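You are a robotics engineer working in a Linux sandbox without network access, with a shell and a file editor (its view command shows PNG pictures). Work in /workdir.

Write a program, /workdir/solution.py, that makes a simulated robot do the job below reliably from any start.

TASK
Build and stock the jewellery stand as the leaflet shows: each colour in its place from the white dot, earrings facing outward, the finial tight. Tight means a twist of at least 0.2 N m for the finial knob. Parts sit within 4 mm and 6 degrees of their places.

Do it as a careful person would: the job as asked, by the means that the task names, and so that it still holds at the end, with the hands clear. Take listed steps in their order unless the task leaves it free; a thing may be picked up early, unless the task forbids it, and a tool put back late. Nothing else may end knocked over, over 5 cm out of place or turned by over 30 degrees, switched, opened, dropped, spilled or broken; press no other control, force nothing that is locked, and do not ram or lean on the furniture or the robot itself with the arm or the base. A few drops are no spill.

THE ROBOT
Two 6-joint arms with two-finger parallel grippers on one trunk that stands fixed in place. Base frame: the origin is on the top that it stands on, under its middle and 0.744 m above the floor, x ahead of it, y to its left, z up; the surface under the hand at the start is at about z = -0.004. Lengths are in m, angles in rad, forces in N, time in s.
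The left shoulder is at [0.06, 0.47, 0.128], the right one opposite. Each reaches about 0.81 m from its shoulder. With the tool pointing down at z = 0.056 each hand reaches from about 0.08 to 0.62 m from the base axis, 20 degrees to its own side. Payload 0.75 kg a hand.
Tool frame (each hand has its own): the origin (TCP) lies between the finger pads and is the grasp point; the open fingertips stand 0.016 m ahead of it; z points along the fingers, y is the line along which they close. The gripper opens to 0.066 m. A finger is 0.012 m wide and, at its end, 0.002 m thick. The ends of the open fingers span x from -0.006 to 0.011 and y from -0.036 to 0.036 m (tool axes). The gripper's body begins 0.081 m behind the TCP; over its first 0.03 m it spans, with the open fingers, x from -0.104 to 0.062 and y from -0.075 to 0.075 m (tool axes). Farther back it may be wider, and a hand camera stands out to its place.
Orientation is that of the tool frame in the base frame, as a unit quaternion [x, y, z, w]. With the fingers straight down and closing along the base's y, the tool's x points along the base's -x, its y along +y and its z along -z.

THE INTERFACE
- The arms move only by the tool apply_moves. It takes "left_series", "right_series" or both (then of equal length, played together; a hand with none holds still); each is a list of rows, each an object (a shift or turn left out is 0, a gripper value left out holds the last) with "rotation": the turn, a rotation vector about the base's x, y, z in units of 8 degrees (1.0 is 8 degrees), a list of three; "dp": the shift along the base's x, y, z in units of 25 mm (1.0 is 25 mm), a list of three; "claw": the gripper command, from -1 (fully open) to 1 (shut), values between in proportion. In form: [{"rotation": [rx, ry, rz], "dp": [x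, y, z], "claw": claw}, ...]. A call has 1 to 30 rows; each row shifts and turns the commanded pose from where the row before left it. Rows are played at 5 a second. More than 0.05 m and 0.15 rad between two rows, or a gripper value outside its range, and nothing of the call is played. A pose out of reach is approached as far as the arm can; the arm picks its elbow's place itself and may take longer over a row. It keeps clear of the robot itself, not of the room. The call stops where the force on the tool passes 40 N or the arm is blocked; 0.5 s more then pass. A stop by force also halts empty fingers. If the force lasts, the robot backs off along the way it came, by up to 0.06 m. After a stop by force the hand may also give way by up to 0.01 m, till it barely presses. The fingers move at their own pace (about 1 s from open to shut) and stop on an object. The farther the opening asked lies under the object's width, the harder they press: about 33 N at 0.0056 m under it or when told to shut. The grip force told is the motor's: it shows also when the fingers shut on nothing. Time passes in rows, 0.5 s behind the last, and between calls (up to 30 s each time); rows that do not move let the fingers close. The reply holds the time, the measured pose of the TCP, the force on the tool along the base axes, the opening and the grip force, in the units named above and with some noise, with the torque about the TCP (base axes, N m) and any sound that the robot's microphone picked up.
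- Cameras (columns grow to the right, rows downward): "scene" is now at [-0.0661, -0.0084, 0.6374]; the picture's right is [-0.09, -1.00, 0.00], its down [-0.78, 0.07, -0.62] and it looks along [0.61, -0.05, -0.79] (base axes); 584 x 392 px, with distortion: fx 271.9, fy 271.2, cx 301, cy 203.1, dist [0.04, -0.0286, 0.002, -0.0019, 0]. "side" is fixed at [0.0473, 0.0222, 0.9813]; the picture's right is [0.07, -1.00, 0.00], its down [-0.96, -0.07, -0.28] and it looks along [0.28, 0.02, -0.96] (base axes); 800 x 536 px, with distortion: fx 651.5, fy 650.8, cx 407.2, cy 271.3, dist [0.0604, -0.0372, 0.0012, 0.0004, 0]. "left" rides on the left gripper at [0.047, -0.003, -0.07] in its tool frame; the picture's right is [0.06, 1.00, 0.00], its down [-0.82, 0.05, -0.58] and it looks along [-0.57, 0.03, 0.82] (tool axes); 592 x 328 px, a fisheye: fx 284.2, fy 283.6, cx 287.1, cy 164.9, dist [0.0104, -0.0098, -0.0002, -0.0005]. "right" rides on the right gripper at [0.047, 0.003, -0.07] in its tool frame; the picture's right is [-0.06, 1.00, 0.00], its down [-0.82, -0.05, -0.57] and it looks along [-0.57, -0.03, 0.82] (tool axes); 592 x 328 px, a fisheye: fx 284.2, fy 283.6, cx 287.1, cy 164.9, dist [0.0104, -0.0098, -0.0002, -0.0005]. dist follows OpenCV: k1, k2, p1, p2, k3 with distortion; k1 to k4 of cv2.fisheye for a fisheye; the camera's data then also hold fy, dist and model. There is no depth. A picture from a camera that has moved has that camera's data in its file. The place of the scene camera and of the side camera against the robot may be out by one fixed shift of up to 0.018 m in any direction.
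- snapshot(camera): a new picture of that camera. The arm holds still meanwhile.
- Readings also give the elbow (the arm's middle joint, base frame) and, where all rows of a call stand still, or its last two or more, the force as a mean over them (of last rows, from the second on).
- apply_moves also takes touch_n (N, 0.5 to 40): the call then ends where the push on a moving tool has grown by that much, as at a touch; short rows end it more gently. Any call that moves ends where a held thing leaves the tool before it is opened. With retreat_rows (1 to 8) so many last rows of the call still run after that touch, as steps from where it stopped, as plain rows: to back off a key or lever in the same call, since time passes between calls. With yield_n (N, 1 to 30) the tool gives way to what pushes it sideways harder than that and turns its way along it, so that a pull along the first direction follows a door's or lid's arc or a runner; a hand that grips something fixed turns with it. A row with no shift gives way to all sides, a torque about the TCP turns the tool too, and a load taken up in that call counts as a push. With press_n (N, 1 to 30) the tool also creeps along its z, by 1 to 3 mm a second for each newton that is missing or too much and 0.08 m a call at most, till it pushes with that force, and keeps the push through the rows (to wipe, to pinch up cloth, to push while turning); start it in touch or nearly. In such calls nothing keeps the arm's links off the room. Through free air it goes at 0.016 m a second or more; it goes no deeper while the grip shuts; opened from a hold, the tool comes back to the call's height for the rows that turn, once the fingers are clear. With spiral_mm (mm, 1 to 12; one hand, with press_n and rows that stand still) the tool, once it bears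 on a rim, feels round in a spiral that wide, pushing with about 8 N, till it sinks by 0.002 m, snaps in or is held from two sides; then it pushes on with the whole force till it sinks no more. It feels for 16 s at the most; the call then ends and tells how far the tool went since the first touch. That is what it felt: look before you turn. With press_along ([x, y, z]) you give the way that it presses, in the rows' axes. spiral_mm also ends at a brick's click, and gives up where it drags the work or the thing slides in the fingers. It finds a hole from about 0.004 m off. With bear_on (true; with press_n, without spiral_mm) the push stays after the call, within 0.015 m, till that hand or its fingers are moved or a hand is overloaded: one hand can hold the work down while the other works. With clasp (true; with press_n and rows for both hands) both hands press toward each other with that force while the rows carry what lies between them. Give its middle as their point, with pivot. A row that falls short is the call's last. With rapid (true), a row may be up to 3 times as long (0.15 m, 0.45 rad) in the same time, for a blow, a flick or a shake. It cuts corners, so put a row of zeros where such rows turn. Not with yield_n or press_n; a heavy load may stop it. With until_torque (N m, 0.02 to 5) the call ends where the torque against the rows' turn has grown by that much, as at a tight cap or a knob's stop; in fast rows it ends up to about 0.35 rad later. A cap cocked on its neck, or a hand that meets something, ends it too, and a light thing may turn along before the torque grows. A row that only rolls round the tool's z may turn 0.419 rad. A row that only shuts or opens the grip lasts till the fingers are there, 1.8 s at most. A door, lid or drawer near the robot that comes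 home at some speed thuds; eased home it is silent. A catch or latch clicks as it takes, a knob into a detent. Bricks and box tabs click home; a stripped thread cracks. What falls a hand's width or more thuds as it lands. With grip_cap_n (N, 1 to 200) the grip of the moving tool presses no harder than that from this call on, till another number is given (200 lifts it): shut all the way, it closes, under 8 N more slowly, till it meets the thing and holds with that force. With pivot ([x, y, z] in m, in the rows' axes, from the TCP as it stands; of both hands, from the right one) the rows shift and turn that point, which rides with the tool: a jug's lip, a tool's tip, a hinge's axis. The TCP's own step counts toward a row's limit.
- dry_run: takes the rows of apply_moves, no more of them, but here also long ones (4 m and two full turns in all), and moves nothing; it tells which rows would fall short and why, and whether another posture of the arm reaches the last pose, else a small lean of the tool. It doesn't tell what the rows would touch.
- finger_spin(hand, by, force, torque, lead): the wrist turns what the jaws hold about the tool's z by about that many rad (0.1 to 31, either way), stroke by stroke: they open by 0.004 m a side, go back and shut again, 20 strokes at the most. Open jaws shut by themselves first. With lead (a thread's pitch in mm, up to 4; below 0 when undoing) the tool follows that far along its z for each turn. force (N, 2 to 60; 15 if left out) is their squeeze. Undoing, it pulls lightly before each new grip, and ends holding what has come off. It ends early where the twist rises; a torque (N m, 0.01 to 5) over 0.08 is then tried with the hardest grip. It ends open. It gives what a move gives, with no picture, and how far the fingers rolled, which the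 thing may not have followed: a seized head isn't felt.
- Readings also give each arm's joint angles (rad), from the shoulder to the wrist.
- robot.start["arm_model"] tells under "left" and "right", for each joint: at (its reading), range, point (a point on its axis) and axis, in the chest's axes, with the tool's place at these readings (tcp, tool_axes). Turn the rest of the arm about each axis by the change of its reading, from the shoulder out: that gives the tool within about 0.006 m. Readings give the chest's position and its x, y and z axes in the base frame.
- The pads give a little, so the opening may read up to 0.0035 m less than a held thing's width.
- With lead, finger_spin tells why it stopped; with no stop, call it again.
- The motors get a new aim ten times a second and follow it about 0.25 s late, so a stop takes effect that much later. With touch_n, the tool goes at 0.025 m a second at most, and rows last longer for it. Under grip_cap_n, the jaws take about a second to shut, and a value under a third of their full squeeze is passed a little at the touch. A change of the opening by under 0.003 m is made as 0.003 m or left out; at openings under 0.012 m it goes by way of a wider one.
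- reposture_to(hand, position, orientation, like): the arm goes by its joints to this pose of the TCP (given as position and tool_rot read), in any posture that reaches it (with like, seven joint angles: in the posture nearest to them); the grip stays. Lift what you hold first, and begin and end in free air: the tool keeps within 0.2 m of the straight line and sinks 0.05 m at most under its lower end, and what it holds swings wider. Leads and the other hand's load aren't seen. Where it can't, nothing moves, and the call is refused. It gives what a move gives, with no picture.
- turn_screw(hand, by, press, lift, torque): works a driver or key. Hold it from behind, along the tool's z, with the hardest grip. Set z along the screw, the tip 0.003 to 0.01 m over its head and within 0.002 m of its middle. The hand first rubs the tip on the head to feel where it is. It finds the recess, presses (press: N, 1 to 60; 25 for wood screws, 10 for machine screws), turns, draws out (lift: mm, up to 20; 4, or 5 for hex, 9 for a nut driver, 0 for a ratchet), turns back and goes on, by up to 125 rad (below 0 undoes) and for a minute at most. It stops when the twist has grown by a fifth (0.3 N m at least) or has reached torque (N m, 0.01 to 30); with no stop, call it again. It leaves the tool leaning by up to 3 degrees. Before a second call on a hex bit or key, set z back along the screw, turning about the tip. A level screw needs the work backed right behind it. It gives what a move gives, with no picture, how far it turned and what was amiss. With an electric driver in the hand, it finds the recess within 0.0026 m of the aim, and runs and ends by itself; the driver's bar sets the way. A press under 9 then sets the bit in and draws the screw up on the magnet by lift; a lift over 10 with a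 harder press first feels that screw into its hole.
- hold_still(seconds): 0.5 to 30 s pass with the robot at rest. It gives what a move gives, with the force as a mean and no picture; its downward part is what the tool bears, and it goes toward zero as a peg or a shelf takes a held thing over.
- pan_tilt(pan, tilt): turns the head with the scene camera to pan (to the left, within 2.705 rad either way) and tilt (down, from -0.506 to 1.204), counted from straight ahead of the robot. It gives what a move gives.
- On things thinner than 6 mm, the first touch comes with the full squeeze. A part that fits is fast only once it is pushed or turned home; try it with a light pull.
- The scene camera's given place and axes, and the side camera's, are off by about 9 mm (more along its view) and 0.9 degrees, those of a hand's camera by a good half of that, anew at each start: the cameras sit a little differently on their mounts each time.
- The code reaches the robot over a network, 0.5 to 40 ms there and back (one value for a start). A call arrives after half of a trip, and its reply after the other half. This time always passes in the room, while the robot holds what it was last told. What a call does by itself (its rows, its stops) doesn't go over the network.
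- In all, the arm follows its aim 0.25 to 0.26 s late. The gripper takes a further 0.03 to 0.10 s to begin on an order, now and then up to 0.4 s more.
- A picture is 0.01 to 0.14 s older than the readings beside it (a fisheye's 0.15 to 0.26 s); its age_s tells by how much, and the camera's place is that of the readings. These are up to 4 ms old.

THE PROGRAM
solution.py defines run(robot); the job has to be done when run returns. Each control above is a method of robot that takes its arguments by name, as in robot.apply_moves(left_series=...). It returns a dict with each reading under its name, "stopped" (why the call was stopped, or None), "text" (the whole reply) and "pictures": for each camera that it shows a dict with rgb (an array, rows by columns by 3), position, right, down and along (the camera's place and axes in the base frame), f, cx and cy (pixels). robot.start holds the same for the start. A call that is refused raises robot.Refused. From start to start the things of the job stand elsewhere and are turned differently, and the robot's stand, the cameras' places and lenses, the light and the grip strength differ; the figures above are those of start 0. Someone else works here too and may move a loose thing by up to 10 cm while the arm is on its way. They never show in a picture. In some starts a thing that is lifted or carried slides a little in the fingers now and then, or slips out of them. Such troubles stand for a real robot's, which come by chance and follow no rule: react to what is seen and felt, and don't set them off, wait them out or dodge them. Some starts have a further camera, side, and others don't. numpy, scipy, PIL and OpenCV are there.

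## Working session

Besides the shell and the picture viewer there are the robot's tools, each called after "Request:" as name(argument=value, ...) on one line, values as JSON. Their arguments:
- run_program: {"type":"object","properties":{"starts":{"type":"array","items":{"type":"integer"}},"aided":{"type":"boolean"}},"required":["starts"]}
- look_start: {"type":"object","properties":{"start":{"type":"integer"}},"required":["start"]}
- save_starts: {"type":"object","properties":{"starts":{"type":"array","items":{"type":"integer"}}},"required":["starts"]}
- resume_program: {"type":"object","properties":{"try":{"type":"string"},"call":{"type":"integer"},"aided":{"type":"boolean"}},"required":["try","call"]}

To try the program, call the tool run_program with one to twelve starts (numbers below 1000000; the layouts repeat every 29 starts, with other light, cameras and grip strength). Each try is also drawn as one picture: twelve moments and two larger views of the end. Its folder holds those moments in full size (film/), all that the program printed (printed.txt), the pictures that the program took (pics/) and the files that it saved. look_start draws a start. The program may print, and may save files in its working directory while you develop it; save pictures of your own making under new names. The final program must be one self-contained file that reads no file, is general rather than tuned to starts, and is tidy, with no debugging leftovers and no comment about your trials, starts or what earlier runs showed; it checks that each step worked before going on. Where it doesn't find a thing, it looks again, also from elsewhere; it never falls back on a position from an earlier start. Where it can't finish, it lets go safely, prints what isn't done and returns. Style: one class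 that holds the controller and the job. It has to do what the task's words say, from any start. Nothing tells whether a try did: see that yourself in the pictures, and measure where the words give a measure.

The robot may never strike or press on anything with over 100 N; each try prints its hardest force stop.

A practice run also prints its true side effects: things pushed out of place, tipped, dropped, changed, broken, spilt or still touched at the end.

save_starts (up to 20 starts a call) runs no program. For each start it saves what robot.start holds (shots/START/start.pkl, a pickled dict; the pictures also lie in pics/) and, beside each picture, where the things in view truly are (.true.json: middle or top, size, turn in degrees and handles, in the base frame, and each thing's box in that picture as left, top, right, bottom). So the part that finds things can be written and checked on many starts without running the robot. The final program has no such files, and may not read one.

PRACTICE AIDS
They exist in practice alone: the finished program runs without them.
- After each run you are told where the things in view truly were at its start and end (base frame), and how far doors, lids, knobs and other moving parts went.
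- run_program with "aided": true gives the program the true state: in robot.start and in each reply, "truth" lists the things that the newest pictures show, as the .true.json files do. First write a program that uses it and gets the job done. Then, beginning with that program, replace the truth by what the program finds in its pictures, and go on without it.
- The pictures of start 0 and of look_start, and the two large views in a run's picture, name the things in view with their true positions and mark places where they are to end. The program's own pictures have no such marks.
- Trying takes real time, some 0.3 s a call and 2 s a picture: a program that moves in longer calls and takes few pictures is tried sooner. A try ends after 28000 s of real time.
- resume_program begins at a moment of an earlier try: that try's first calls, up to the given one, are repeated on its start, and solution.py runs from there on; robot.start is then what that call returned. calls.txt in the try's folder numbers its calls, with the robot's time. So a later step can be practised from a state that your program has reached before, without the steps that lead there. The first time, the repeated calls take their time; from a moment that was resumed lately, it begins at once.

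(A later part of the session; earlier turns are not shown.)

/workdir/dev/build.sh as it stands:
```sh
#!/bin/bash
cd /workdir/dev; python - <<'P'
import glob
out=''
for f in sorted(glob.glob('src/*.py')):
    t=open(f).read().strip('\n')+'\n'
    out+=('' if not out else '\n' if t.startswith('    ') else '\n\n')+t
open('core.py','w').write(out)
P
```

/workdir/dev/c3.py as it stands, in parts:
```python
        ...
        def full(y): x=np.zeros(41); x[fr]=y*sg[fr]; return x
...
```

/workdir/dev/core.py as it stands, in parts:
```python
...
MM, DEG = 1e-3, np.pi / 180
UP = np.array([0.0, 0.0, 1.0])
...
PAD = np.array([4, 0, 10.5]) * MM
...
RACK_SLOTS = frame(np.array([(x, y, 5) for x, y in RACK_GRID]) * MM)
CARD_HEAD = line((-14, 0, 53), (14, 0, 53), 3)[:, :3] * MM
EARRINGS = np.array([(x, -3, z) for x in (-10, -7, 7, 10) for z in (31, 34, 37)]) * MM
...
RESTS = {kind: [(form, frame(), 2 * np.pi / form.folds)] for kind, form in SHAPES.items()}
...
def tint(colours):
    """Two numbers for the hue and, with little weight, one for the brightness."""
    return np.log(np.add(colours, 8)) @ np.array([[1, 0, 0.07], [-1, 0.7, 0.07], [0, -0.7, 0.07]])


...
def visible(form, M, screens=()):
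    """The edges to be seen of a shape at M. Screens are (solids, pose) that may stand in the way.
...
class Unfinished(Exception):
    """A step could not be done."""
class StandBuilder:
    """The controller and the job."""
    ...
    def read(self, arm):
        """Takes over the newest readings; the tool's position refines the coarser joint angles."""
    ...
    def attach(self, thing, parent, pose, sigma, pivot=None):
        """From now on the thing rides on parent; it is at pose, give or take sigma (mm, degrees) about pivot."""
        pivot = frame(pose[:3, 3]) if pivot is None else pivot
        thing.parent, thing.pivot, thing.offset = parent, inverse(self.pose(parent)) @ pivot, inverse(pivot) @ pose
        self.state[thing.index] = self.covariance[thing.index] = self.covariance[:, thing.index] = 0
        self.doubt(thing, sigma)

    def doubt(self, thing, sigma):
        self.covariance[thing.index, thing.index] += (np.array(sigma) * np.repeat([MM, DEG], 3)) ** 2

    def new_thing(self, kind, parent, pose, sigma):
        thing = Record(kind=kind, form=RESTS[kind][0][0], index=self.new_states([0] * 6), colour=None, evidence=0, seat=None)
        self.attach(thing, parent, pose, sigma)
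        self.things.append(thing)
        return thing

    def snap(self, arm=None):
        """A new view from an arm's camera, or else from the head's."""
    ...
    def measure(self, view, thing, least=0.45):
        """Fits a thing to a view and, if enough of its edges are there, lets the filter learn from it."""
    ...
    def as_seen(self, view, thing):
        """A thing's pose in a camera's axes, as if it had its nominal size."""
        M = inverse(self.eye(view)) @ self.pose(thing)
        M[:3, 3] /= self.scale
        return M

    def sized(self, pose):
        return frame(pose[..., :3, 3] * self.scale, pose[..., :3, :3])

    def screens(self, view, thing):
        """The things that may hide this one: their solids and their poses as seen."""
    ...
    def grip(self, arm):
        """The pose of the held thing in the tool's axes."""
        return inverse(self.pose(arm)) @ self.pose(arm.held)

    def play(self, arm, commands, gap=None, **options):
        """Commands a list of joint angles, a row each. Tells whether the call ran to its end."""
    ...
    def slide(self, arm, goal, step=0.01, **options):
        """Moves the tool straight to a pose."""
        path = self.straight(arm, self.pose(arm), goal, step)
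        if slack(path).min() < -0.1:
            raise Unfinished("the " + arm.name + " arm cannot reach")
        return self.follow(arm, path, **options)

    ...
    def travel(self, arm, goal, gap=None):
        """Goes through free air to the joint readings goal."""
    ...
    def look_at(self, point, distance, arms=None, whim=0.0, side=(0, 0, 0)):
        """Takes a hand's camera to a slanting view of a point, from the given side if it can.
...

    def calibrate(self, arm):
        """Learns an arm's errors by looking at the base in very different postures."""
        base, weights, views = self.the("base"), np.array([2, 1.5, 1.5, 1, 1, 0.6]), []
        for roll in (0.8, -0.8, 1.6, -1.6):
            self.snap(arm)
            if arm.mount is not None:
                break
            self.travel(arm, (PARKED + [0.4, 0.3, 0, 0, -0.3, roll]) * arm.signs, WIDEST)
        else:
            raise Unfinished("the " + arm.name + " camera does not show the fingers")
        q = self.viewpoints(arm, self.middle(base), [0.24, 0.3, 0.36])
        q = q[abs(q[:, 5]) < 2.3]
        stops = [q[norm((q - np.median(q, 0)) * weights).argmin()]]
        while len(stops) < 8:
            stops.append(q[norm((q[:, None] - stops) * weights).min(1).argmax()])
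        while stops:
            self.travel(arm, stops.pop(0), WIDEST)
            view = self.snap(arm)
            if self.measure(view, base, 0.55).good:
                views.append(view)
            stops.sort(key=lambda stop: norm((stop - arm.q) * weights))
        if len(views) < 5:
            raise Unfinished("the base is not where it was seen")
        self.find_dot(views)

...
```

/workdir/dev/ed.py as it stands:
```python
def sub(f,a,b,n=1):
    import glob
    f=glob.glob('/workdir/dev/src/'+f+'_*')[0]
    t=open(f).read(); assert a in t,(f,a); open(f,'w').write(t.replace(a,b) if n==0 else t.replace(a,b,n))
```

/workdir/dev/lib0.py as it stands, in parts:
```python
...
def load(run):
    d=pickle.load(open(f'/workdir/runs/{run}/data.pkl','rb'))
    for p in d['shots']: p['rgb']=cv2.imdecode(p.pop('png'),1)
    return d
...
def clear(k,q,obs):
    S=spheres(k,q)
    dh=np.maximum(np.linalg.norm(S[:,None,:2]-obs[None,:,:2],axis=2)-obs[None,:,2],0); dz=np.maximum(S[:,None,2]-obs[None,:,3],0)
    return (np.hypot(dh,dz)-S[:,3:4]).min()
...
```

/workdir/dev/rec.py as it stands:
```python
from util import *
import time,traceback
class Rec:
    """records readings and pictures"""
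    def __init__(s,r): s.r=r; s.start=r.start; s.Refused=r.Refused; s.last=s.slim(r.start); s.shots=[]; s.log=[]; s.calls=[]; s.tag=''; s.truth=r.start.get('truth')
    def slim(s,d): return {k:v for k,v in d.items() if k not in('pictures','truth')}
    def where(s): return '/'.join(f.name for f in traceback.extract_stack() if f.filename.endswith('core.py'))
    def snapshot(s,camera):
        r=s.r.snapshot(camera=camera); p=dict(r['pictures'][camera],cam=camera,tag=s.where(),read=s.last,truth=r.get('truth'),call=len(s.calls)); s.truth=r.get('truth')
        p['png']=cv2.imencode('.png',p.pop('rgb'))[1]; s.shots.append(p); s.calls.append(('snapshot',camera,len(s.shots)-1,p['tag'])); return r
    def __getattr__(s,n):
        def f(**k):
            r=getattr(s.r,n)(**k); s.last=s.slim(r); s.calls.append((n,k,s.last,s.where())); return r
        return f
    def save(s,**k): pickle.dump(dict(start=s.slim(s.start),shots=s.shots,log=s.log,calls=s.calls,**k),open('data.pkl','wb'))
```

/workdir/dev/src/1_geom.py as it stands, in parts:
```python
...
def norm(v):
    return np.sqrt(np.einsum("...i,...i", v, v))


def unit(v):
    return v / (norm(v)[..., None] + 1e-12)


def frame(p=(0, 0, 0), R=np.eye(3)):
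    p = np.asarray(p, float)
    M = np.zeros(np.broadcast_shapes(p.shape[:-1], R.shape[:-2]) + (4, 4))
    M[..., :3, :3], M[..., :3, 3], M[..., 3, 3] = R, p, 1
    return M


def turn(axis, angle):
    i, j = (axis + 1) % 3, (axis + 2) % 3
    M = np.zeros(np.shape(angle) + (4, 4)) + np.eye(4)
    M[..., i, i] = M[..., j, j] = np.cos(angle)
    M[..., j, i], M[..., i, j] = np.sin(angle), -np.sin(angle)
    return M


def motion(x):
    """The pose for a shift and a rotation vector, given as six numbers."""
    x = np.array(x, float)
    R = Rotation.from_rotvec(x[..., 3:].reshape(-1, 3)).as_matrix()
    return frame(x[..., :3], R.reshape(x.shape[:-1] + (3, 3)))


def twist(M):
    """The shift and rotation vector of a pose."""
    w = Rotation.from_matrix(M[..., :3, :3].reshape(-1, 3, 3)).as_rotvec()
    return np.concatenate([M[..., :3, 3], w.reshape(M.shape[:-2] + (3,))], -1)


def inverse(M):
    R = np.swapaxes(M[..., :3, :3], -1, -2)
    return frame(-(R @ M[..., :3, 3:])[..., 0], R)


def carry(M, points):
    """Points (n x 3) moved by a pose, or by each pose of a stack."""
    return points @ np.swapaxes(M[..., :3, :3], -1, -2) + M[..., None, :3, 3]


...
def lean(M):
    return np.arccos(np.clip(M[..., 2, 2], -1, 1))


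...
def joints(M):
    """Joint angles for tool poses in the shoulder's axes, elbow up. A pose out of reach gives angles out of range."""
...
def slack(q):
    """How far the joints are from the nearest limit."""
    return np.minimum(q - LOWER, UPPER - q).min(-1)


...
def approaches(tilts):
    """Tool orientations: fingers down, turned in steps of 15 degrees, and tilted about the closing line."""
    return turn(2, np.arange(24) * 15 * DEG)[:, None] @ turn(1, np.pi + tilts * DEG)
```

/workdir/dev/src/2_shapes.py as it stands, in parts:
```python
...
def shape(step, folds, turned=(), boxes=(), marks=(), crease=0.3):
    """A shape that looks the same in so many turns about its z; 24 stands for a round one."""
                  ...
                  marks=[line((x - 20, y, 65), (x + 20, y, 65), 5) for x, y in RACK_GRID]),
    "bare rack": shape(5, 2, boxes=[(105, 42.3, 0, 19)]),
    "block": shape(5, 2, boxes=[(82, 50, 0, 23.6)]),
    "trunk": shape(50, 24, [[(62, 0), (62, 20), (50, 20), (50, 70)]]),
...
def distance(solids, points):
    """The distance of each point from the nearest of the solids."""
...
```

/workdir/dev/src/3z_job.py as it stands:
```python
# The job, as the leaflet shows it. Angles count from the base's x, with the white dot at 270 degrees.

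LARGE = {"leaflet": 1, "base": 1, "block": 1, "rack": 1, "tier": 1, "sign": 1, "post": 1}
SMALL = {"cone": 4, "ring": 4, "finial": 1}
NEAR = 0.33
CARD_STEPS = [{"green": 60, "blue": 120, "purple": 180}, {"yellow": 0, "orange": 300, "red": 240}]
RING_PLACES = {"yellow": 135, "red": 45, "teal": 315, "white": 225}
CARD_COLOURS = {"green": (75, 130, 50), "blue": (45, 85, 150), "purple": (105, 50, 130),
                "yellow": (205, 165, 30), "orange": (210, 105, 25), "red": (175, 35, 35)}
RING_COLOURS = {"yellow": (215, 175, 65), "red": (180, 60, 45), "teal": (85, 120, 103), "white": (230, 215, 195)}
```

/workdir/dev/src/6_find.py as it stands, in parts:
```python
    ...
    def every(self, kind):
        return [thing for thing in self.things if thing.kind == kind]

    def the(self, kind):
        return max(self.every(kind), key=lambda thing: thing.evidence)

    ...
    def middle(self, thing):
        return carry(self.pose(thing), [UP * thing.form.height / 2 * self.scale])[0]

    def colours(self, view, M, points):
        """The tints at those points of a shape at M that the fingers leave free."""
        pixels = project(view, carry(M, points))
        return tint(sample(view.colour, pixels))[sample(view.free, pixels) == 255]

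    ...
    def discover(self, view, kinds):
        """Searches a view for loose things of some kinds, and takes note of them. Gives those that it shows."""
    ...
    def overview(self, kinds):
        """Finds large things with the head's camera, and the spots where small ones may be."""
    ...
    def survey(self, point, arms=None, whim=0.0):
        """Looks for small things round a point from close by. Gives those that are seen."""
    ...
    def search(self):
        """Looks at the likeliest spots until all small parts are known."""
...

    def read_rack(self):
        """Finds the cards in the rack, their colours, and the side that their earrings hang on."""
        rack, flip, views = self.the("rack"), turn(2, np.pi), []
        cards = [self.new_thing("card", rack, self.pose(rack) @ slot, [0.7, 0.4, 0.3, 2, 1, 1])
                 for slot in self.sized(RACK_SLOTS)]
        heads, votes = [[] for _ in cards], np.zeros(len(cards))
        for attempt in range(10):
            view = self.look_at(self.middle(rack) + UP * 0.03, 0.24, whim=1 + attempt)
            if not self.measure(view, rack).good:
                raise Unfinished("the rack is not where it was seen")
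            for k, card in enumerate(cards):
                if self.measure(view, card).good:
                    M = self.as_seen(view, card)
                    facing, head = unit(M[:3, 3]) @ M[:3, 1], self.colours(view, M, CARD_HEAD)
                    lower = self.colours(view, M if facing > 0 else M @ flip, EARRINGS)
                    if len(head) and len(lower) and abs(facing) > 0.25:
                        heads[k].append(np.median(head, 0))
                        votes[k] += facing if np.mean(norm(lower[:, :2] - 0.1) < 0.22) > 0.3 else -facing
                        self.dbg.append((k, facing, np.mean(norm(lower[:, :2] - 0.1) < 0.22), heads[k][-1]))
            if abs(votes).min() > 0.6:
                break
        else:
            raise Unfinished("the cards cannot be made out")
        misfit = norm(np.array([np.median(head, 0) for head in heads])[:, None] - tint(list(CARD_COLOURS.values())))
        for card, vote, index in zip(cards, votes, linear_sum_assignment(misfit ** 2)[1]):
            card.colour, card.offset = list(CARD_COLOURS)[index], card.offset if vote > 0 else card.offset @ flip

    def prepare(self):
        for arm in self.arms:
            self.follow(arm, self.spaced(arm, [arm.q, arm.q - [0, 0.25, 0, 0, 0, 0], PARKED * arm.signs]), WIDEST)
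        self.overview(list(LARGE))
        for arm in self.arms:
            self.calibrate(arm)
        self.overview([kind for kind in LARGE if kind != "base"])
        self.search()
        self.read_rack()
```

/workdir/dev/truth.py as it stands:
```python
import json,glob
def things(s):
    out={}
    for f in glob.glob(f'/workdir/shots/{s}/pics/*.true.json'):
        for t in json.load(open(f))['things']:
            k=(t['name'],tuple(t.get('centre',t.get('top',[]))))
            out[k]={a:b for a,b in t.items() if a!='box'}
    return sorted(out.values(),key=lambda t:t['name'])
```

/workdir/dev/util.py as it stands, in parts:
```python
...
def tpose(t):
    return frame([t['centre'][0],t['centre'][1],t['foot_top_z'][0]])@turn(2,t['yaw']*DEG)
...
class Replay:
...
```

```bash
cd /workdir/dev && python - <<'E'
from ed import sub
sub('2','''    "bare rack": shape(5, 2, boxes=[(105, 42.3, 0, 19)]),\n''','')
sub('6','''                        self.dbg.append((k, facing, np.mean(norm(lower[:, :2] - 0.1) < 0.22), heads[k][-1]))\n''','')
t=open('src/6_find.py').read()
a=t.index('    def read_rack'); 
t=t[:a]+'''    def confirm(self, thing):
        """Looks at a large thing from close by, and finds it again if it has been moved."""
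        for attempt in range(6):
            view = self.look_at(self.middle(thing), 0.26, whim=attempt)
            self.doubt(thing, [1, 1, 0, 0, 0, 2])
            if self.measure(view, thing, 0.55).good:
                return
            thing.evidence = 0
            if attempt % 2 or not self.discover(view, {thing.kind: 1}):
                self.overview([thing.kind])
        raise Unfinished("the " + thing.kind + " cannot be made out")

    def find(self, kind, colour):
        """A part that is yet to be fitted, freshly seen."""
        for attempt in range(8):
            self.search()
            thing = next(t for t in self.every(kind) if t.colour == colour and not t.fitted)
            if thing.seat:
                view = self.look_at(self.middle(thing), 0.19, whim=attempt)
                if self.measure(view, thing, 0.55).good:
                    return thing
                self.confirm(self.the("rack" if thing.parent.kind == "rack" else "base"))
            elif kind in LARGE:
                self.confirm(thing)
                return thing
            elif not any(seen is thing for whim in (attempt, 3) for seen in self.survey(self.middle(thing), whim=whim)):
                self.forget(thing)
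            elif (thing.kind, thing.colour) == (kind, colour):
                return thing
        raise Unfinished("it cannot be found")

    def forget(self, thing):
        self.suspicion += 0.05 / (1 + (norm((self.cells - self.middle(thing) / self.scale)[:, :2]) / 0.1) ** 3)
        self.things = [t for t in self.things if t is not thing]

    def read_rack(self):
        """Finds the cards in the rack, their colours, and the side that their earrings hang on."""
        rack, flip, cards = self.the("rack"), turn(2, np.pi), []
        self.confirm(rack)
        for slot in RACK_SLOTS:
            cards.append(self.new_thing("card", rack, self.pose(rack) @ self.sized(slot), [0.7, 0.7, 0.3, 2, 2, 1]))
            cards[-1].seat = Record(parent=rack, place=slot, depth=0.015)
        heads, votes = [[] for _ in cards], np.zeros(len(cards))
        front = self.pose(rack)[:3, 1] * -np.sign(self.pose(rack)[0, 1])
        for attempt in range(10):
            view = self.look_at(self.middle(cards[abs(votes).argmin()]) / 2 + self.middle(rack) / 2, 0.24, None, attempt, front)
            self.measure(view, rack)
            for k, card in enumerate(cards):
                if self.measure(view, card).good:
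                    M = self.as_seen(view, card)
                    facing, head = unit(M[:3, 3]) @ M[:3, 1], self.colours(view, M, CARD_HEAD)
                    lower = self.colours(view, M if facing > 0 else M @ flip, EARRINGS)
                    if len(head) and len(lower) and abs(facing) > 0.25:
                        heads[k].append(np.median(head, 0))
                        votes[k] += facing if norm(np.median(lower, 0) - heads[k][-1]) > 0.25 else -facing
            if abs(votes).min() > 0.6:
                break
        else:
            raise Unfinished("the cards cannot be made out")
        misfit = norm(np.array([np.median(head, 0) for head in heads])[:, None] - tint(list(CARD_COLOURS.values())))
        for card, vote, index in zip(cards, votes, linear_sum_assignment(misfit ** 2)[1]):
            card.colour, card.offset = list(CARD_COLOURS)[index], card.offset if vote > 0 else card.offset @ flip

'''+t[t.index('    def prepare'):]
open('src/6_find.py','w').write(t)
sub('4','colour=None, evidence=0, seat=None)','''colour=None,
                       evidence=0, seat=None, fitted=False)''')
open('src/3z_job.py','a').write('''
# Where each kind is held: the height and the width there (mm), and the steps (of 15 degrees) between the ways to close.
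HOLDS = {"card": (52, 3, 12), "post": (170, 12.2, 6), "tier": (50, 26, 1), "cone": (25, 15.2, 1),
         "ring": (8.5, 23.3, 1), "sign": (16, 22, 12), "finial": (21, 26.8, 1)}
PECKS = np.array([(0, 0, 0)] + [0.55 * MM * np.sqrt(k) * turn(2, 2.4 * k)[:3, 0] for k in range(24)])
''')
open('src/7_hands.py','w').write('''    # Choosing how to hold a part.

    def place(self, seat):
        return self.pose(seat.parent) @ self.sized(seat.place)

    def width(self, thing):
        return HOLDS[thing.kind][1] * MM * self.scale

    def rise(self, thing, seat):
        """How far the hand must go up to have the part, or else the open fingers, clear."""
        return max(seat.depth if seat else 0, thing.form.height - HOLDS[thing.kind][0] * MM) + 0.018

    def holds(self, thing):
        """Tool poses in a part's axes, by the way of closing and by tilt."""
        height, _, steps = HOLDS[thing.kind]
        return frame(UP * height * MM * self.scale) @ approaches(np.arange(-100, 101, 10))[::steps] @ frame(-PAD)

    def effort(self, arm, thing, tools, rise):
        """How awkward it is to come straight down to each of these tool poses; infinite where it cannot be done."""
        q = np.array([self.joints(arm, frame(UP * up) @ tools) for up in (0, rise / 2, rise)])
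        spare, cost = slack(q).min(0), np.full(tools.shape[:-2], np.inf)
        able = (spare > 0.01) & (abs(q[2] - q[0]).max(-1) < 0.9) & (abs(tools[..., 2, 1]) < 0.12)
        room = self.room(arm, q[:, able], self.width(thing) + CLEAR, [thing], floor=-0.007).min(0)
        tilt = np.arccos(-tools[able][:, 2, 2].clip(-1, 1))
        cost[able] = np.where(room > 0.004, 0.08 / spare[able] + 0.012 / room + 2 * tilt ** 2, np.inf)
        return cost

    def efforts(self, thing, pose, seat):
        """The efforts for a part at a pose, by arm, by its twin poses, by the way of closing and by tilt."""
        holds = self.holds(thing)
        costs = np.array([self.effort(arm, thing, pose @ holds, self.rise(thing, seat)) for arm in self.arms])
        return costs.reshape(2, thing.form.folds, -1, holds.shape[1])

    def halts(self, thing):
        """Free seats, or spots on the table, where a part can be set down and taken anew."""
        pose, seats = self.pose(thing), []
        for kind, _, parent, place, depth in (part for step in STEPS for part in step):
            if kind == thing.kind and kind in ("card", "cone"):
                seat = Record(parent=self.the(parent), place=place, depth=depth)
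                if all(norm((self.pose(t) - self.place(seat))[:3, 3]) > 0.01 for t in self.every(kind) if t is not thing):
                    seats += [seat, Record(parent=seat.parent, place=place @ turn(2, np.pi), depth=depth)]
        if thing.kind not in ("card", "cone") or lean(pose) > 1:
            spots = self.rng.permutation(self.cells[norm((self.cells - [0.32, 0, 0]) * [1, 0.55, 1]) < 0.2])
            for other in self.things:
                if other is not thing:
                    points = carry(inverse(self.pose(other)) @ self.pose(self.table), spots * self.scale) / self.scale
                    spots = spots[distance(other.form.solids, points) > thing.form.radius + 0.04]
            rest = frame(-self.middle(thing) * [1, 1, 0]) @ inverse(self.pose(self.table)) @ pose
            rest[:3, 3] /= self.scale
            seats += [Record(parent=self.table, place=frame(spot) @ turn(2, 2.4 * k) @ rest, depth=0)
                      for k, spot in enumerate(spots[:30])]
        return seats

    def plan(self, thing, seat):
        """The arm and hold with which to take a part, and where to: its seat, or a halt on the way there."""
        def leg(a, b):
            return a + b.min(1, keepdims=True)

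        here, there = self.efforts(thing, self.pose(thing), thing.seat), self.efforts(thing, self.place(seat), seat)
        options = [(leg(here, there), seat)]
        for halt in self.halts(thing) if options[0][0].min() > 6 else ():
            between = self.efforts(thing, self.place(halt), halt)
            options.append((leg(here, between) + leg(between, there).min(), halt))
        costs, target = min(options, key=lambda option: option[0].min())
        if costs.min() == np.inf:
            raise Unfinished("neither hand can bring it there")
        side, hold = divmod(costs.argmin(), costs[0].size)
        return self.arms[side], self.holds(thing).reshape(-1, 4, 4)[hold], target

    # Taking and fitting a part.

    def fingers(self, arm, gap):
        self.play(arm, [arm.command], gap)

    def holding(self, arm):
        return self.width(arm.held) / 3 < arm.opening < self.width(arm.held) + 0.003

    def settle(self, arm, goal):
        """Brings the tool to a pose as exactly as the arm allows."""
        for _ in range(4):
            if not self.slide(arm, goal, 0.006):
                raise Unfinished("the " + arm.name + " hand was stopped")
            if norm((self.pose(arm) - goal)[:3, 3]) < 0.7 * MM:
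                return

    def pick(self, arm, thing, hold):
        rise = self.rise(thing, thing.seat)
        self.travel(arm, self.joints(arm, frame(UP * rise) @ self.pose(thing) @ hold), self.width(thing) + CLEAR)
        for height in (rise / 2, 0):
            if not self.measure(self.snap(arm), thing).good:
                self.slide(arm, frame(UP * rise) @ self.pose(thing) @ hold)
                raise Unfinished("it is not where it was seen")
            self.settle(arm, frame(UP * height) @ self.pose(thing) @ hold)
        self.measure(self.snap(arm), thing)
        self.fingers(arm, 0)
        pad = self.pose(arm) @ frame(PAD)
        astray = twist(inverse(pad) @ self.pose(thing) @ hold @ frame(PAD)) * [1, 0, 1, 0.5, 1, HOLDS[thing.kind][2] == 1]
        self.attach(thing, arm, pad @ motion(astray) @ inverse(hold @ frame(PAD)), [0.5, 0.4, 0.5, 1, 1.5, 0.7], pad)
        arm.held, thing.seat = thing, None
        if not self.holding(arm):
            raise Unfinished("the fingers missed it")
        self.slide(arm, frame(UP * rise) @ self.pose(arm), 0.004, free=False)

    def aim(self, arm, seat):
        """Measures the held part and its seat in one picture."""
        if not self.holding(arm):
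            raise Unfinished("it slipped from the fingers")
        view = self.snap(arm)
        if seat.parent is not self.table:
            self.measure(view, seat.parent)
        self.doubt(arm.held, [0.5, 0.1, 0.5, 0.5, 1.5, 0.3])
        self.measure(view, arm.held)

    def insert(self, arm, seat):
        """Brings the held part over its seat and feels for the opening with light pecks."""
        def tool(height):
            return frame(UP * height) @ self.place(seat) @ twin @ inverse(self.grip(arm))

        def left():
            return (self.pose(thing) - self.place(seat))[2, 3]

        thing, rise, depth = arm.held, self.rise(arm.held, seat), seat.depth * self.scale
        twins = turn(2, np.arange(thing.form.folds) * 2 * np.pi / thing.form.folds)
        tools, arm.held = self.place(seat) @ twins @ inverse(self.grip(arm)), None
        twin, arm.held = twins[self.effort(arm, thing, tools, rise).argmin()], thing
        self.travel(arm, self.joints(arm, tool(rise)))
        self.aim(arm, seat)
        self.settle(arm, tool(depth + 0.005))
        for k, peck in enumerate(PECKS):
            if k % 4 == 0:
                self.aim(arm, seat)
            self.settle(arm, frame(peck) @ tool(depth + 0.003))
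            self.slide(arm, frame(peck) @ tool(depth - 0.007), 0.002, free=False)
            if left() < depth - 0.004 or not depth:
                break
            self.slide(arm, frame(UP * 0.004) @ self.pose(arm), free=False)
        else:
            raise Unfinished("it does not go in")
        for press in (0.003, 0.008, 0.015):
            self.slide(arm, frame(-UP * (left() + press)) @ self.pose(arm), 0.003, free=False)
            if left() < 0.0015:
                break
        self.let_go(arm, seat, rise)

    def let_go(self, arm, seat, rise):
        thing = arm.held
        self.slide(arm, self.pose(arm), free=False)
        self.fingers(arm, self.width(thing) + CLEAR)
        self.attach(thing, seat.parent, self.place(seat), [0.4, 0.4, 1, 1, 1, 1])
        arm.held, thing.seat = None, seat if seat.depth else None
        self.slide(arm, frame(UP * rise) @ self.pose(arm), 0.006)
        self.measure(self.snap(arm), thing)

    def fit_part(self, kind, colour, parent, place, depth):
        seat = Record(parent=self.the(parent), place=place, depth=depth)
        for _ in range(4):
            thing = self.find(kind, colour)
            arm, hold, target = self.plan(thing, seat)
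            self.pick(arm, thing, hold)
            self.insert(arm, target)
            if target is seat:
                thing.fitted = True
                return

    def work(self):
        self.prepare()
        for step in STEPS:
            for part in step:
                self.fit_part(*part)
''')
t=open('src/3z_job.py').read()
a=t.index('CARD_STEPS'); b=t.index('CARD_COLOURS')
t=t[:a]+t[b:]
t+='''CLEAR = 0.014


def at(angle, radius, height):
    return turn(2, angle * DEG) @ frame((radius * MM, 0, height * MM))


def cards(**angles):
    return [("card", colour, "base", at(a, 71.9, 10.5) @ turn(2, 90 * DEG), 0.015) for colour, a in angles.items()]


# The leaflet's steps. Each part: its kind and colour, what it sits on, its place there, and how deep it goes in.
STEPS = [cards(green=60, blue=120, purple=180),
         cards(yellow=0, orange=300, red=240),
         [("post", None, "base", at(0, 0, 7.5), 0.018)],
         [("tier", None, "post", at(0, 0, 103), 0.088)],
         [("cone", None, "tier", at(a, 43.9, 2.1), 0.01) for a in (135, 45, 315, 225)],
         [("ring", colour, "tier", at(a, 43.9, 18.1), 0.034) for colour, a in zip(RING_COLOURS, (135, 45, 315, 225))],
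         [("sign", None, "post", at(0, 0, 165), 0.026)]]
'''
open('src/3z_job.py','w').write(t)
E
./build.sh
cat > p1.py <<'E'
"""planner on true layouts"""
from util import *
from truth import things
import sys,time
def world(n):
    d=pickle.load(open('/workdir/shots/%d/start.pkl'%n,'rb')); b=StandBuilder(Replay(dict(start=d))); T=things(n)
    tb=[t for t in T if kind(t)=='base'][0]; b.state[b.size]=tb['size'][0]/.196; b.state[b.table.index]=tb['foot_top_z'][0]; Z=[0]*6; rc=iter(RING_COLOURS)
    for t in T:
        if kind(t)=='card': continue
        M=tpose(t)
        if t['tilt']>20: M=M@RESTS['cone'][1][1]
        x=b.new_thing(kind(t),b.table,M,Z)
        if x.kind=='ring': x.colour=next(rc)
    C=[t for t in T if kind(t)=='card']; R=turn(2,C[0]['yaw']*DEG); P=np.array([c['centre'] for c in C]); P[:,2]=tb['foot_top_z'][0]
    rack=b.new_thing('rack',b.table,frame(P.mean(0))@R@frame((-72.4/4*MM,0,0)),Z)
    for s,c in zip(RACK_SLOTS,'yellow blue purple red orange green'.split()):
        x=b.new_thing('card',rack,b.pose(rack)@b.sized(s),Z); x.colour=c; x.seat=Record(parent=rack,place=s,depth=.015)
    return b
if __name__=='__main__':
  for n in map(int,sys.argv[1:]) if sys.argv[1:] else range(29):
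    b=world(n); out=[]; t0=time.time()
    for k,c,p,pl,dp in [x for s in STEPS for x in s]:
        seat=Record(parent=b.the(p),place=pl,depth=dp); th=next((t for t in b.every(k) if t.colour==c and not t.fitted),None); o=k[:2]
        if th is None: continue
        for leg in range(4):
            try: a,h,tg=b.plan(th,seat); o+=a.name[0].upper()+'%.0f'%(np.arccos(-h[2,2])/DEG/10)
            except Unfinished: tg=seat; o+='!!!'
            b.attach(th,tg.parent,b.place(tg),[0]*6); th.seat=tg if tg.depth else None
            if tg is seat: break
        th.fitted=True; out.append(o)
    print(n,*out,'%.0fs'%(time.time()-t0))
E
OPENBLAS_NUM_THREADS=1 python p1.py
```

```text
0 caL0 caL0 caL0 caL0 caL0 caL0 poR3 tiL1 coL1 coL0 coR2 coR4 riL2 riL1 riR2 riR4 siL1 1s
1 caL0 caL0 caL0 caL0 caL0 caL0 poR2 tiL1 coR2 coR0 coR1 coL1 riR2 riR1 riR1 riR2 siR2 1s
2 caL4 caL0 caL0 caL3 caL0 caL0 poL1 tiL2 coR0 coR0 coR0 coR0 riR0 riR0 riR0 riR0 siR0 1s
3 caL3 caL0 caL0 caL2 caL0 caL0 poR1 tiL2 coL1 coR1 coR0 coR2 riL1 riR1 riR0 riL1 siL3 1s
4 caL2 caL1 caL0 caL0R0 caL1 caL0 poR2 tiL2 coR1 coR0 coR0 coR0 riR0 riR0 riR0 riR0 siL2 1s
5 caL0 caL0 caL1 caL0 caL0 caL0 poR4 tiL0 coL1 coL5 co!!! coR2 riR0L0 riL2 riL1 riR2 siR3L1 3s
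6 caR2 caL0R0 caL1 caL0 caL0 caL0 poR1 tiL2 coR0 coR0 coR0 coR0 riR0 riR0 riR0 riR0 siR0 1s
7 caL0 caL0 caL0 caL0 caL0 caL0 poR2 tiL1 coR1 coR1 coL1 coR3 riR1 riR1 riR3 riR3 siL1 1s
8 caL0 caL0 caL0 caL0 caL0 caL0 poL1 tiL0 coL4 coL1 coR2 co!!! riR0L0 riR2 riL1 riL0 siL0 3s
9 caL0 caL0 caL0 caL0 caL0 caL0 poR1 tiL1 coR0 co!!! coR0 coR0 riR0 riR0 riR0 riR0 siL0 2s
10 caL0 caL0 caL0 caL0 caL0 caL0 poR4 tiL0 coL0 coR3 coR2 co!!! riR2L0 riR3 riL2 riL0 siL2 3s
11 caL0 caL0 caL0 caL0 caL0 caL0 poR3 tiL1 coL1 coR2 coR1 coR4 riR0L0 riL0 riR1 riL1 siL0 3s
12 caL0 caL0 caL0 caL0 caL1 caL0 poR2 tiL0 coR1 coL1 coR2 coL1 riR1 riR3 riR3 riL0 siL0 1s
13 caL1 caL2 caL0 caL0 caL0 caL0 poR2 tiL1 coR1 coR0 coR2 coR2 riR1 riR0 riR2 riR2 siR3 1s
14 caL0R0 caL0 caL0 caL1 caL0 caL0 poR0 tiL1 coL0 coR0 coL0 coR0 riR0 riR1 riR0 riR1 siR0 1s
15 caL0 caL0 caL0 caL0 caL0 caL0 poL1 tiL1 coL0 coR0 coR0 coR0 riR0 riL0 riR0 riR0 siR0 1s
16 caL1 caL0R0 caL1 caL0 caL0 caL0 poR1 tiL2 coR0 coR1 co!!! coR0 riR0 riL1 riR0 riR1 siR0 2s
17 caL0 caL0 caL0 caL0 caL2 caL0 poL1 tiL0 coR0 coR2 coR2 coR0 riR0 riL2 riR2 riR0 siR2 1s
18 caL2 caL0 caL0 caL1 caL0 caL0 poR3 tiL2 coR3 coR2 coR1 coR3 riR3 riR2 riR1 riL0 siL1 1s
19 caL0 caL0 caL0 caL0 caL0 caL0 poR3 tiL0 coL1 coL0 co!!! coR5 riL0 riL0 riL0 riR0L0 siL2 3s
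20 caL0 caL0 caL0 caL1 caL0 caL0 poR2 tiL0 coL1 coR2 coR1 co!!! riL0 riL0 riL0 riL3 siL0 2s
21 caL0 caL0 caL1 caL0 caL0 caL0 poR1 tiL1 coR0 coR1 coR1 coR0 riL0 riR1 riR1 riR0 siL1 1s
22 caL0 caL0 caL0 caL0 caL0 caL0 poR3 tiL1 coR3 coR2 coR3 coR3 riL0 riR3 riR1 riL1 siL0 1s
23 caL0 caL0 caL0 caL0 caL0 caL0 poR2 tiL1 coR2 co!!! coL1 coR2 riR2 riR0 riR2 riR3 siL0 2s
24 caR2 caL2 caL0 caL0R0 caR2 caL0 poR1 tiL3 co!!! coR0 coR0 coR0 riR0 riR0 riR0 riR0 siR0 2s
25 caL2 caL0 caL0 caL2 caL0 caL0 poR1 tiL2 coR1 coR0 coR0 coL0 riR1 riR0 riR0 riR1 siL1 1s
26 caL0 caL0 caL0 caL0 caL0 caL0 poR1 tiL0 coR0 coR0 coR1 coR1 riR0 riR1 riR2 riR2 siL0 1s
27 caL0 caL0 caL0 caL0 caL0 caL0 poR8 tiL0 coL0 coL3 coR3 co!!! riR0L0 riL0 riL2 riL2 siL0 3s
28 caL0 caL0 caL0 caL0 caL0 caL0 poR2 tiL1 coR0 coL1 co!!! co!!! riR0 riL0 riR1 riR0 siL4 2s
```

```bash
cd /workdir/dev && cat > p2.py <<'E'
from p1 import *
b=world(9)
for k,c,p,pl,dp in [x for s in STEPS[:4] for x in s]:
    seat=Record(parent=b.the(p),place=pl,depth=dp); th=next(t for t in b.every(k) if t.colour==c); b.attach(th,seat.parent,b.place(seat),[0]*6)
th=[t for t in b.every('cone') if lean(b.pose(t))>1][0]
print(b.pose(th)); print(np.arange(-100,101,10.))
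print(b.efforts(th,b.pose(th),None).min((1,2)))
for h in b.halts(th)[::4]: print(b.place(h)[:3,3],b.efforts(th,b.place(h),h).min((0,1,2)).round(0))
E
OPENBLAS_NUM_THREADS=1 python p2.py
```

```text
[[ 0.22 -0.02 -0.98  0.34]
 [-0.   -1.    0.02 -0.3 ]
 [-0.98  0.   -0.22  0.  ]
 [ 0.    0.    0.    1.  ]]
[-100.  -90.  -80.  -70.  -60.  -50.  -40.  -30.  -20.  -10.    0.   10.   20.   30.   40.   50.   60.   70.   80.   90.  100.]
[[inf inf inf inf inf inf inf inf inf inf inf inf inf inf inf inf inf inf inf inf inf]
 [inf inf inf inf inf inf inf inf inf inf inf inf inf inf inf inf inf inf inf inf inf]]
[ 0.15 -0.03  0.1 ] [inf  8.  6.  5.  4.  3.  3.  2.  2.  2.  1.  2.  2.  2.  3.  3.  4.  5.  7. inf inf]
[0.2  0.03 0.1 ] [inf  7.  6.  5.  4.  3.  3.  2.  2.  2.  1.  2.  2.  2.  3.  3.  4.  5.  6. inf inf]
[ 0.43 -0.21  0.  ] [inf inf inf inf inf inf inf inf inf inf inf inf inf inf inf inf inf inf inf inf inf]
[ 0.26 -0.1   0.  ] [inf inf inf inf inf inf inf inf inf inf inf inf inf inf inf inf inf inf inf inf inf]
[0.33 0.06 0.  ] [inf inf inf inf inf inf inf inf inf inf inf inf inf inf inf inf inf inf inf inf inf]
[ 0.31 -0.27  0.  ] [inf inf inf inf inf inf inf inf inf inf inf inf inf inf inf inf inf inf inf inf inf]
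[0.32 0.09 0.  ] [inf inf inf inf inf inf inf inf inf inf inf inf inf inf inf inf inf inf inf inf inf]
[ 0.44 -0.05  0.  ] [inf inf inf inf inf inf inf inf inf inf inf inf inf inf inf inf inf inf inf inf inf]
[0.42 0.27 0.  ] [inf inf inf inf inf inf inf inf inf inf inf inf inf inf inf inf inf inf inf inf inf]
[0.34 0.27 0.  ] [inf inf inf inf inf inf inf inf inf inf inf inf inf inf inf inf inf inf inf inf inf]
```

```bash
cd /workdir/dev && cat >> p2.py <<'E'
print(b.pose(th)[:3,3]*1e3,b.pose(b.table)[2,3]*1e3); a=b.arms[1]; T=b.pose(th)@b.holds(th)[[0,12],:4]; q=b.joints(a,T); print(q, slack(q), b.room(a,q,.03,[th],-.007)*1e3,T[...,2,1],T[...,2,3]*1e3)
print([t for t in things(9) if t['tilt']>20])
E
OPENBLAS_NUM_THREADS=1 python p2.py | tail -16
```

```text
[0.34 0.27 0.  ] [inf inf inf inf inf inf inf inf inf inf inf inf inf inf inf inf inf inf inf inf inf]
[ 337.4  -302.43    2.58] -3.0
[[[ 0.61  0.08  2.28 -0.04  0.74 -2.49]
  [ 0.69  0.02  2.39 -0.26  0.57 -2.23]
  [ 0.78 -0.01  2.49 -0.66  0.46 -1.77]
  [ 0.89  0.    2.58 -1.2   0.47 -1.16]]

 [[ 0.47  1.48  1.43  0.96  2.92  0.5 ]
  [ 0.51  1.5   1.52  1.03  3.01  0.51]
  [ 0.57  1.51  1.61  1.    3.11  0.41]
  [ 0.65  1.5   1.72 -1.86  3.06 -2.53]]] [[ 0.46  0.37  0.26  0.27]
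 [-0.8  -0.89 -0.99 -0.94]] [[   2.43    1.98    1.63    1.41]
 [-238.83 -248.94 -252.92 -250.67]] [[0. 0. 0. 0.]
 [0. 0. 0. 0.]] [[  7.87   6.94   5.72   4.26]
 [-13.68 -13.56 -13.11 -12.33]]
[{'name': 'ring cone', 'centre': [0.313, -0.302, 0.006], 'size': [0.023, 0.023, 0.046], 'yaw': 179.0, 'tilt': 102, 'foot_top_z': [-0.013, 0.024]}]
```

```bash
cd /workdir/dev && sed -i "s/if t\['tilt'\]>20: M=M@RESTS/if t['tilt']>20: M[2,3]=tb['foot_top_z'][0]; M=M@RESTS/" p1.py && OPENBLAS_NUM_THREADS=1 python p1.py 5 9 10 16 19 20 23 24 27 28
cat > dbg.py <<'E'
from rec import *
class D(StandBuilder):
    def P(s,*a): s.robot.log.append('%d t%.0f '%(len(s.robot.calls),s.reading['time'])+' '.join(str(x) for x in a))
    def measure(s,v,t,least=.45):
        a=s.pose(t); f=super().measure(v,t,least); w=s.robot.where()
        if 'discover' not in w and 'calibrate' not in w and 'read_rack' not in w:
            s.P('  see',t.kind,'%.2f len%.0f sur%.1f'%(f.share,f.length,f.surprise),'' if f.good else 'BAD',(f.twist*np.repeat([1e3,1/DEG],3)).round(1),'#%d'%(len(s.robot.shots)-1))
        M=s.as_seen(v,t)
        if t.kind!='fingers': s.robot.shots[-1].setdefault('fits',[]).append((t.kind,M,visible(t.form,M,s.screens(v,t)).astype('f4'),f.good))
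        return f
    def slide(s,arm,goal,*a,**k):
        r=super().slide(arm,goal,*a,**k); x=''
        if arm.held and getattr(s,'tg',None): x='rel %s tilt %.1f'%(((s.pose(arm.held)-s.place(s.tg))[:3,3]*1e3).round(1),lean(s.pose(arm.held))/DEG)
        s.P('  slide','' if r else 'STOP',((s.pose(arm)-goal)[:3,3]*1e3).round(1),'F',arm.force.round(0),'o%.1f'%(arm.opening*1e3),x); return r
    def fingers(s,arm,gap): super().fingers(arm,gap); s.P('  fingers %.1f %.1f'%(arm.opening*1e3,s.reading[arm.name+'_gripper_force']))
    def pick(s,arm,t,h): s.tg=None; s.P('PICK',t.kind,t.colour,arm.name,'tilt %.0f'%(np.arcsin(h[2,0])/DEG)); return super().pick(arm,t,h)
    def insert(s,arm,seat): s.tg=seat; s.P('INSERT'); return super().insert(arm,seat)
def go(robot,what='work'):
    r=Rec(robot); b=D(r)
    try: getattr(b,what)()
    except Exception as e: b.P(traceback.format_exc()); print(repr(e),[f.name for f in traceback.extract_tb(e.__traceback__)][-4:])
    print('fitted',sum(t.fitted for t in b.things),'cpu %.0f'%time.process_time())
    open('log.txt','w').write('\n'.join(r.log)); b.robot=None
    r.save(things=[(t.kind,t.colour,b.pose(t),t.evidence) for t in b.things],scale=b.scale)
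E
cd .. && cat > solution.py <<'E'
import os; os.environ['OPENBLAS_NUM_THREADS']='1'
import sys; sys.path.insert(0,'/workdir/dev')
from dbg import go
def run(robot): go(robot)
E
cp solution.py dev/sol_dev.py
```

```text
5 caL0 caL0 caL1 caL0 caL0 caL0 poR4 tiL0 coL1 coL5 coR5 coR2 riR0L0 riL2 riL1 riR2 siR3L1 4s
9 caL0 caL0 caL0 caL0 caL0 caL0 poR1 tiL1 coR0 coR5 coR0 coR0 riR0 riR0 riR0 riR0 siL0 2s
10 caL0 caL0 caL0 caL0 caL0 caL0 poR4 tiL0 coL0 coR3 coR2 co!!! riR2L0 riR3 riL2 riL0 siL2 3s
16 caL1 caL0R0 caL1 caL0 caL0 caL0 poR1 tiL2 coR0 coR1 coR5 coR0 riR0 riL1 riR0 riR1 siR0 2s
19 caL0 caL0 caL0 caL0 caL0 caL0 poR3 tiL0 coL1 coL0 coR5 coR5 riL0 riL0 riL0 riR0L0 siL2 4s
20 caL0 caL0 caL0 caL1 caL0 caL0 poR2 tiL0 coL1 coR2 coR1 co!!! riL0 riL0 riL0 riL3 siL0 2s
23 caL0 caL0 caL0 caL0 caL0 caL0 poR2 tiL1 coR2 co!!! coL1 coR2 riR2 riR0 riR2 riR3 siL0 2s
24 caR2 caL2 caL0 caL0R0 caR2 caL0 poR1 tiL3 coR6 coR0 coR0 coR0 riR0 riR0 riR0 riR0 siR0 2s
27 caL0 caL0 caL0 caL0 caL0 caL0 poR8 tiL0 coL0 coL3 coR3 coR6 riR0L0 riL0 riL2 riL2 siL0 3s
28 caL0 caL0 caL0 caL0 caL0 caL0 poR2 tiL1 coR0 coL1 coL7 coR5 riR0 riL0 riR1 riR0 siL4 2s
```

Request:
run_program(starts=[0,21], aided=true)

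```text
start 0: the program ran to its end; ended at 963 s after 653 calls; force stops 0; side effects: none; picture: runs/015_start0/film.png
truly, at the start (base frame, m): jewellery stand base middle [0.338, 0.083, 0.009], turned -90.0 degrees; stand post middle [0.233, -0.242, 0.094], turned -75.0 degrees; ring tier middle [0.404, 0.314, 0.026], turned -77.0 degrees; header sign middle [0.481, 0.101, 0.009], turned -103.0 degrees; ring cone middle [0.363, -0.048, 0.021], turned 22.0 degrees; resin ring middle [0.485, -0.017, 0.001], turned -90.0 degrees; ring cone middle [0.206, -0.01, 0.021], turned -127.0 degrees; resin ring middle [0.191, -0.118, 0.001], turned 15.0 degrees; ring cone middle [0.526, -0.158, 0.021], turned 12.0 degrees; resin ring middle [0.443, -0.282, 0.001], turned -88.0 degrees; ring cone middle [0.445, -0.323, 0.021], turned -83.0 degrees; resin ring middle [0.303, -0.28, 0.001], turned 171.0 degrees; drop earring card middle [0.255, 0.302, 0.03], turned -101.0 degrees; drop earring card middle [0.195, 0.242, 0.03], turned -101.0 degrees; drop earring card middle [0.223, 0.38, 0.03], turned -101.0 degrees; drop earring card middle [0.241, 0.233, 0.03], turned -101.0 degrees
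truly, at the end (base frame, m): jewellery stand base middle [0.338, 0.083, 0.009], turned -90.0 degrees; stand post middle [0.339, 0.083, 0.1], turned -90.0 degrees; ring tier middle [0.339, 0.083, 0.133], turned 89.0 degrees; header sign middle [0.339, 0.083, 0.176], turned -90.0 degrees; ring cone middle [0.369, 0.112, 0.129], turned -44.0 degrees; resin ring middle [0.31, 0.113, 0.125], turned -6.0 degrees; ring cone middle [0.369, 0.052, 0.129], turned 52.0 degrees; resin ring middle [0.308, 0.054, 0.125], turned 66.0 degrees; ring cone middle [0.308, 0.053, 0.129], turned 29.0 degrees; resin ring middle [0.37, 0.052, 0.125], turned -119.0 degrees; ring cone middle [0.309, 0.113, 0.129], turned -142.0 degrees; resin ring middle [0.37, 0.113, 0.125], turned 15.0 degrees; drop earring card middle [0.276, 0.119, 0.035], turned -120.0 degrees; drop earring card middle [0.277, 0.047, 0.035], turned -60.0 degrees; drop earring card middle [0.339, 0.01, 0.035], turned 0.0 degrees; drop earring card middle [0.4, 0.047, 0.035], turned 60.0 degrees
fitted 17 cpu 62

start 21: the program ran to its end; ended at 512 s after 354 calls; force stops 0; side effects: js card yellow is still touched; picture: runs/015_start21/film.png
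truly, at the start (base frame, m): jewellery stand base middle [0.266, 0.015, 0.012], turned 92.0 degrees; stand post middle [0.303, -0.179, 0.095], turned 96.0 degrees; ring tier middle [0.423, 0.235, 0.029], turned -70.0 degrees; header sign middle [0.418, 0.115, 0.011], turned 38.0 degrees; ring cone middle [0.493, -0.335, 0.023], turned -94.0 degrees; resin ring middle [0.448, 0.043, 0.004], turned 174.0 degrees; ring cone middle [0.331, -0.28, 0.023], turned 20.0 degrees; resin ring middle [0.414, -0.41, 0.004], turned 23.0 degrees; ring cone middle [0.382, -0.121, 0.023], turned 156.0 degrees; resin ring middle [0.13, -0.301, 0.004], turned 12.0 degrees; ring cone middle [0.358, -0.219, 0.023], turned 116.0 degrees; resin ring middle [0.536, -0.209, 0.004], turned 119.0 degrees; drop earring card middle [0.285, 0.293, 0.032], turned -72.0 degrees; drop earring card middle [0.262, 0.214, 0.032], turned -72.0 degrees; drop earring card middle [0.221, 0.345, 0.032], turned -72.0 degrees; drop earring card middle [0.306, 0.227, 0.032], turned -72.0 degrees
truly, at the end (base frame, m): jewellery stand base middle [0.266, 0.015, 0.012], turned 92.0 degrees; stand post middle [0.303, -0.179, 0.095], turned 96.0 degrees; ring tier middle [0.423, 0.235, 0.029], turned -70.0 degrees; header sign middle [0.418, 0.115, 0.011], turned 38.0 degrees; ring cone middle [0.493, -0.335, 0.023], turned -94.0 degrees; resin ring middle [0.448, 0.043, 0.004], turned 174.0 degrees; ring cone middle [0.331, -0.28, 0.023], turned 20.0 degrees; resin ring middle [0.414, -0.41, 0.004], turned 23.0 degrees; ring cone middle [0.382, -0.121, 0.023], turned 156.0 degrees; resin ring middle [0.13, -0.301, 0.004], turned 12.0 degrees; ring cone middle [0.358, -0.219, 0.023], turned 116.0 degrees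; resin ring middle [0.536, -0.209, 0.004], turned 119.0 degrees; drop earring card middle [0.285, 0.293, 0.032], turned -72.0 degrees; drop earring card middle [0.262, 0.214, 0.032], turned -72.0 degrees; drop earring card middle [0.261, 0.075, 0.054], turned -179.0 degrees; drop earring card middle [0.204, 0.047, 0.037], turned -118.0 degrees
Unfinished('it does not go in') ['work', 'fit_part', 'insert', 'insert']
fitted 3 cpu 43
```

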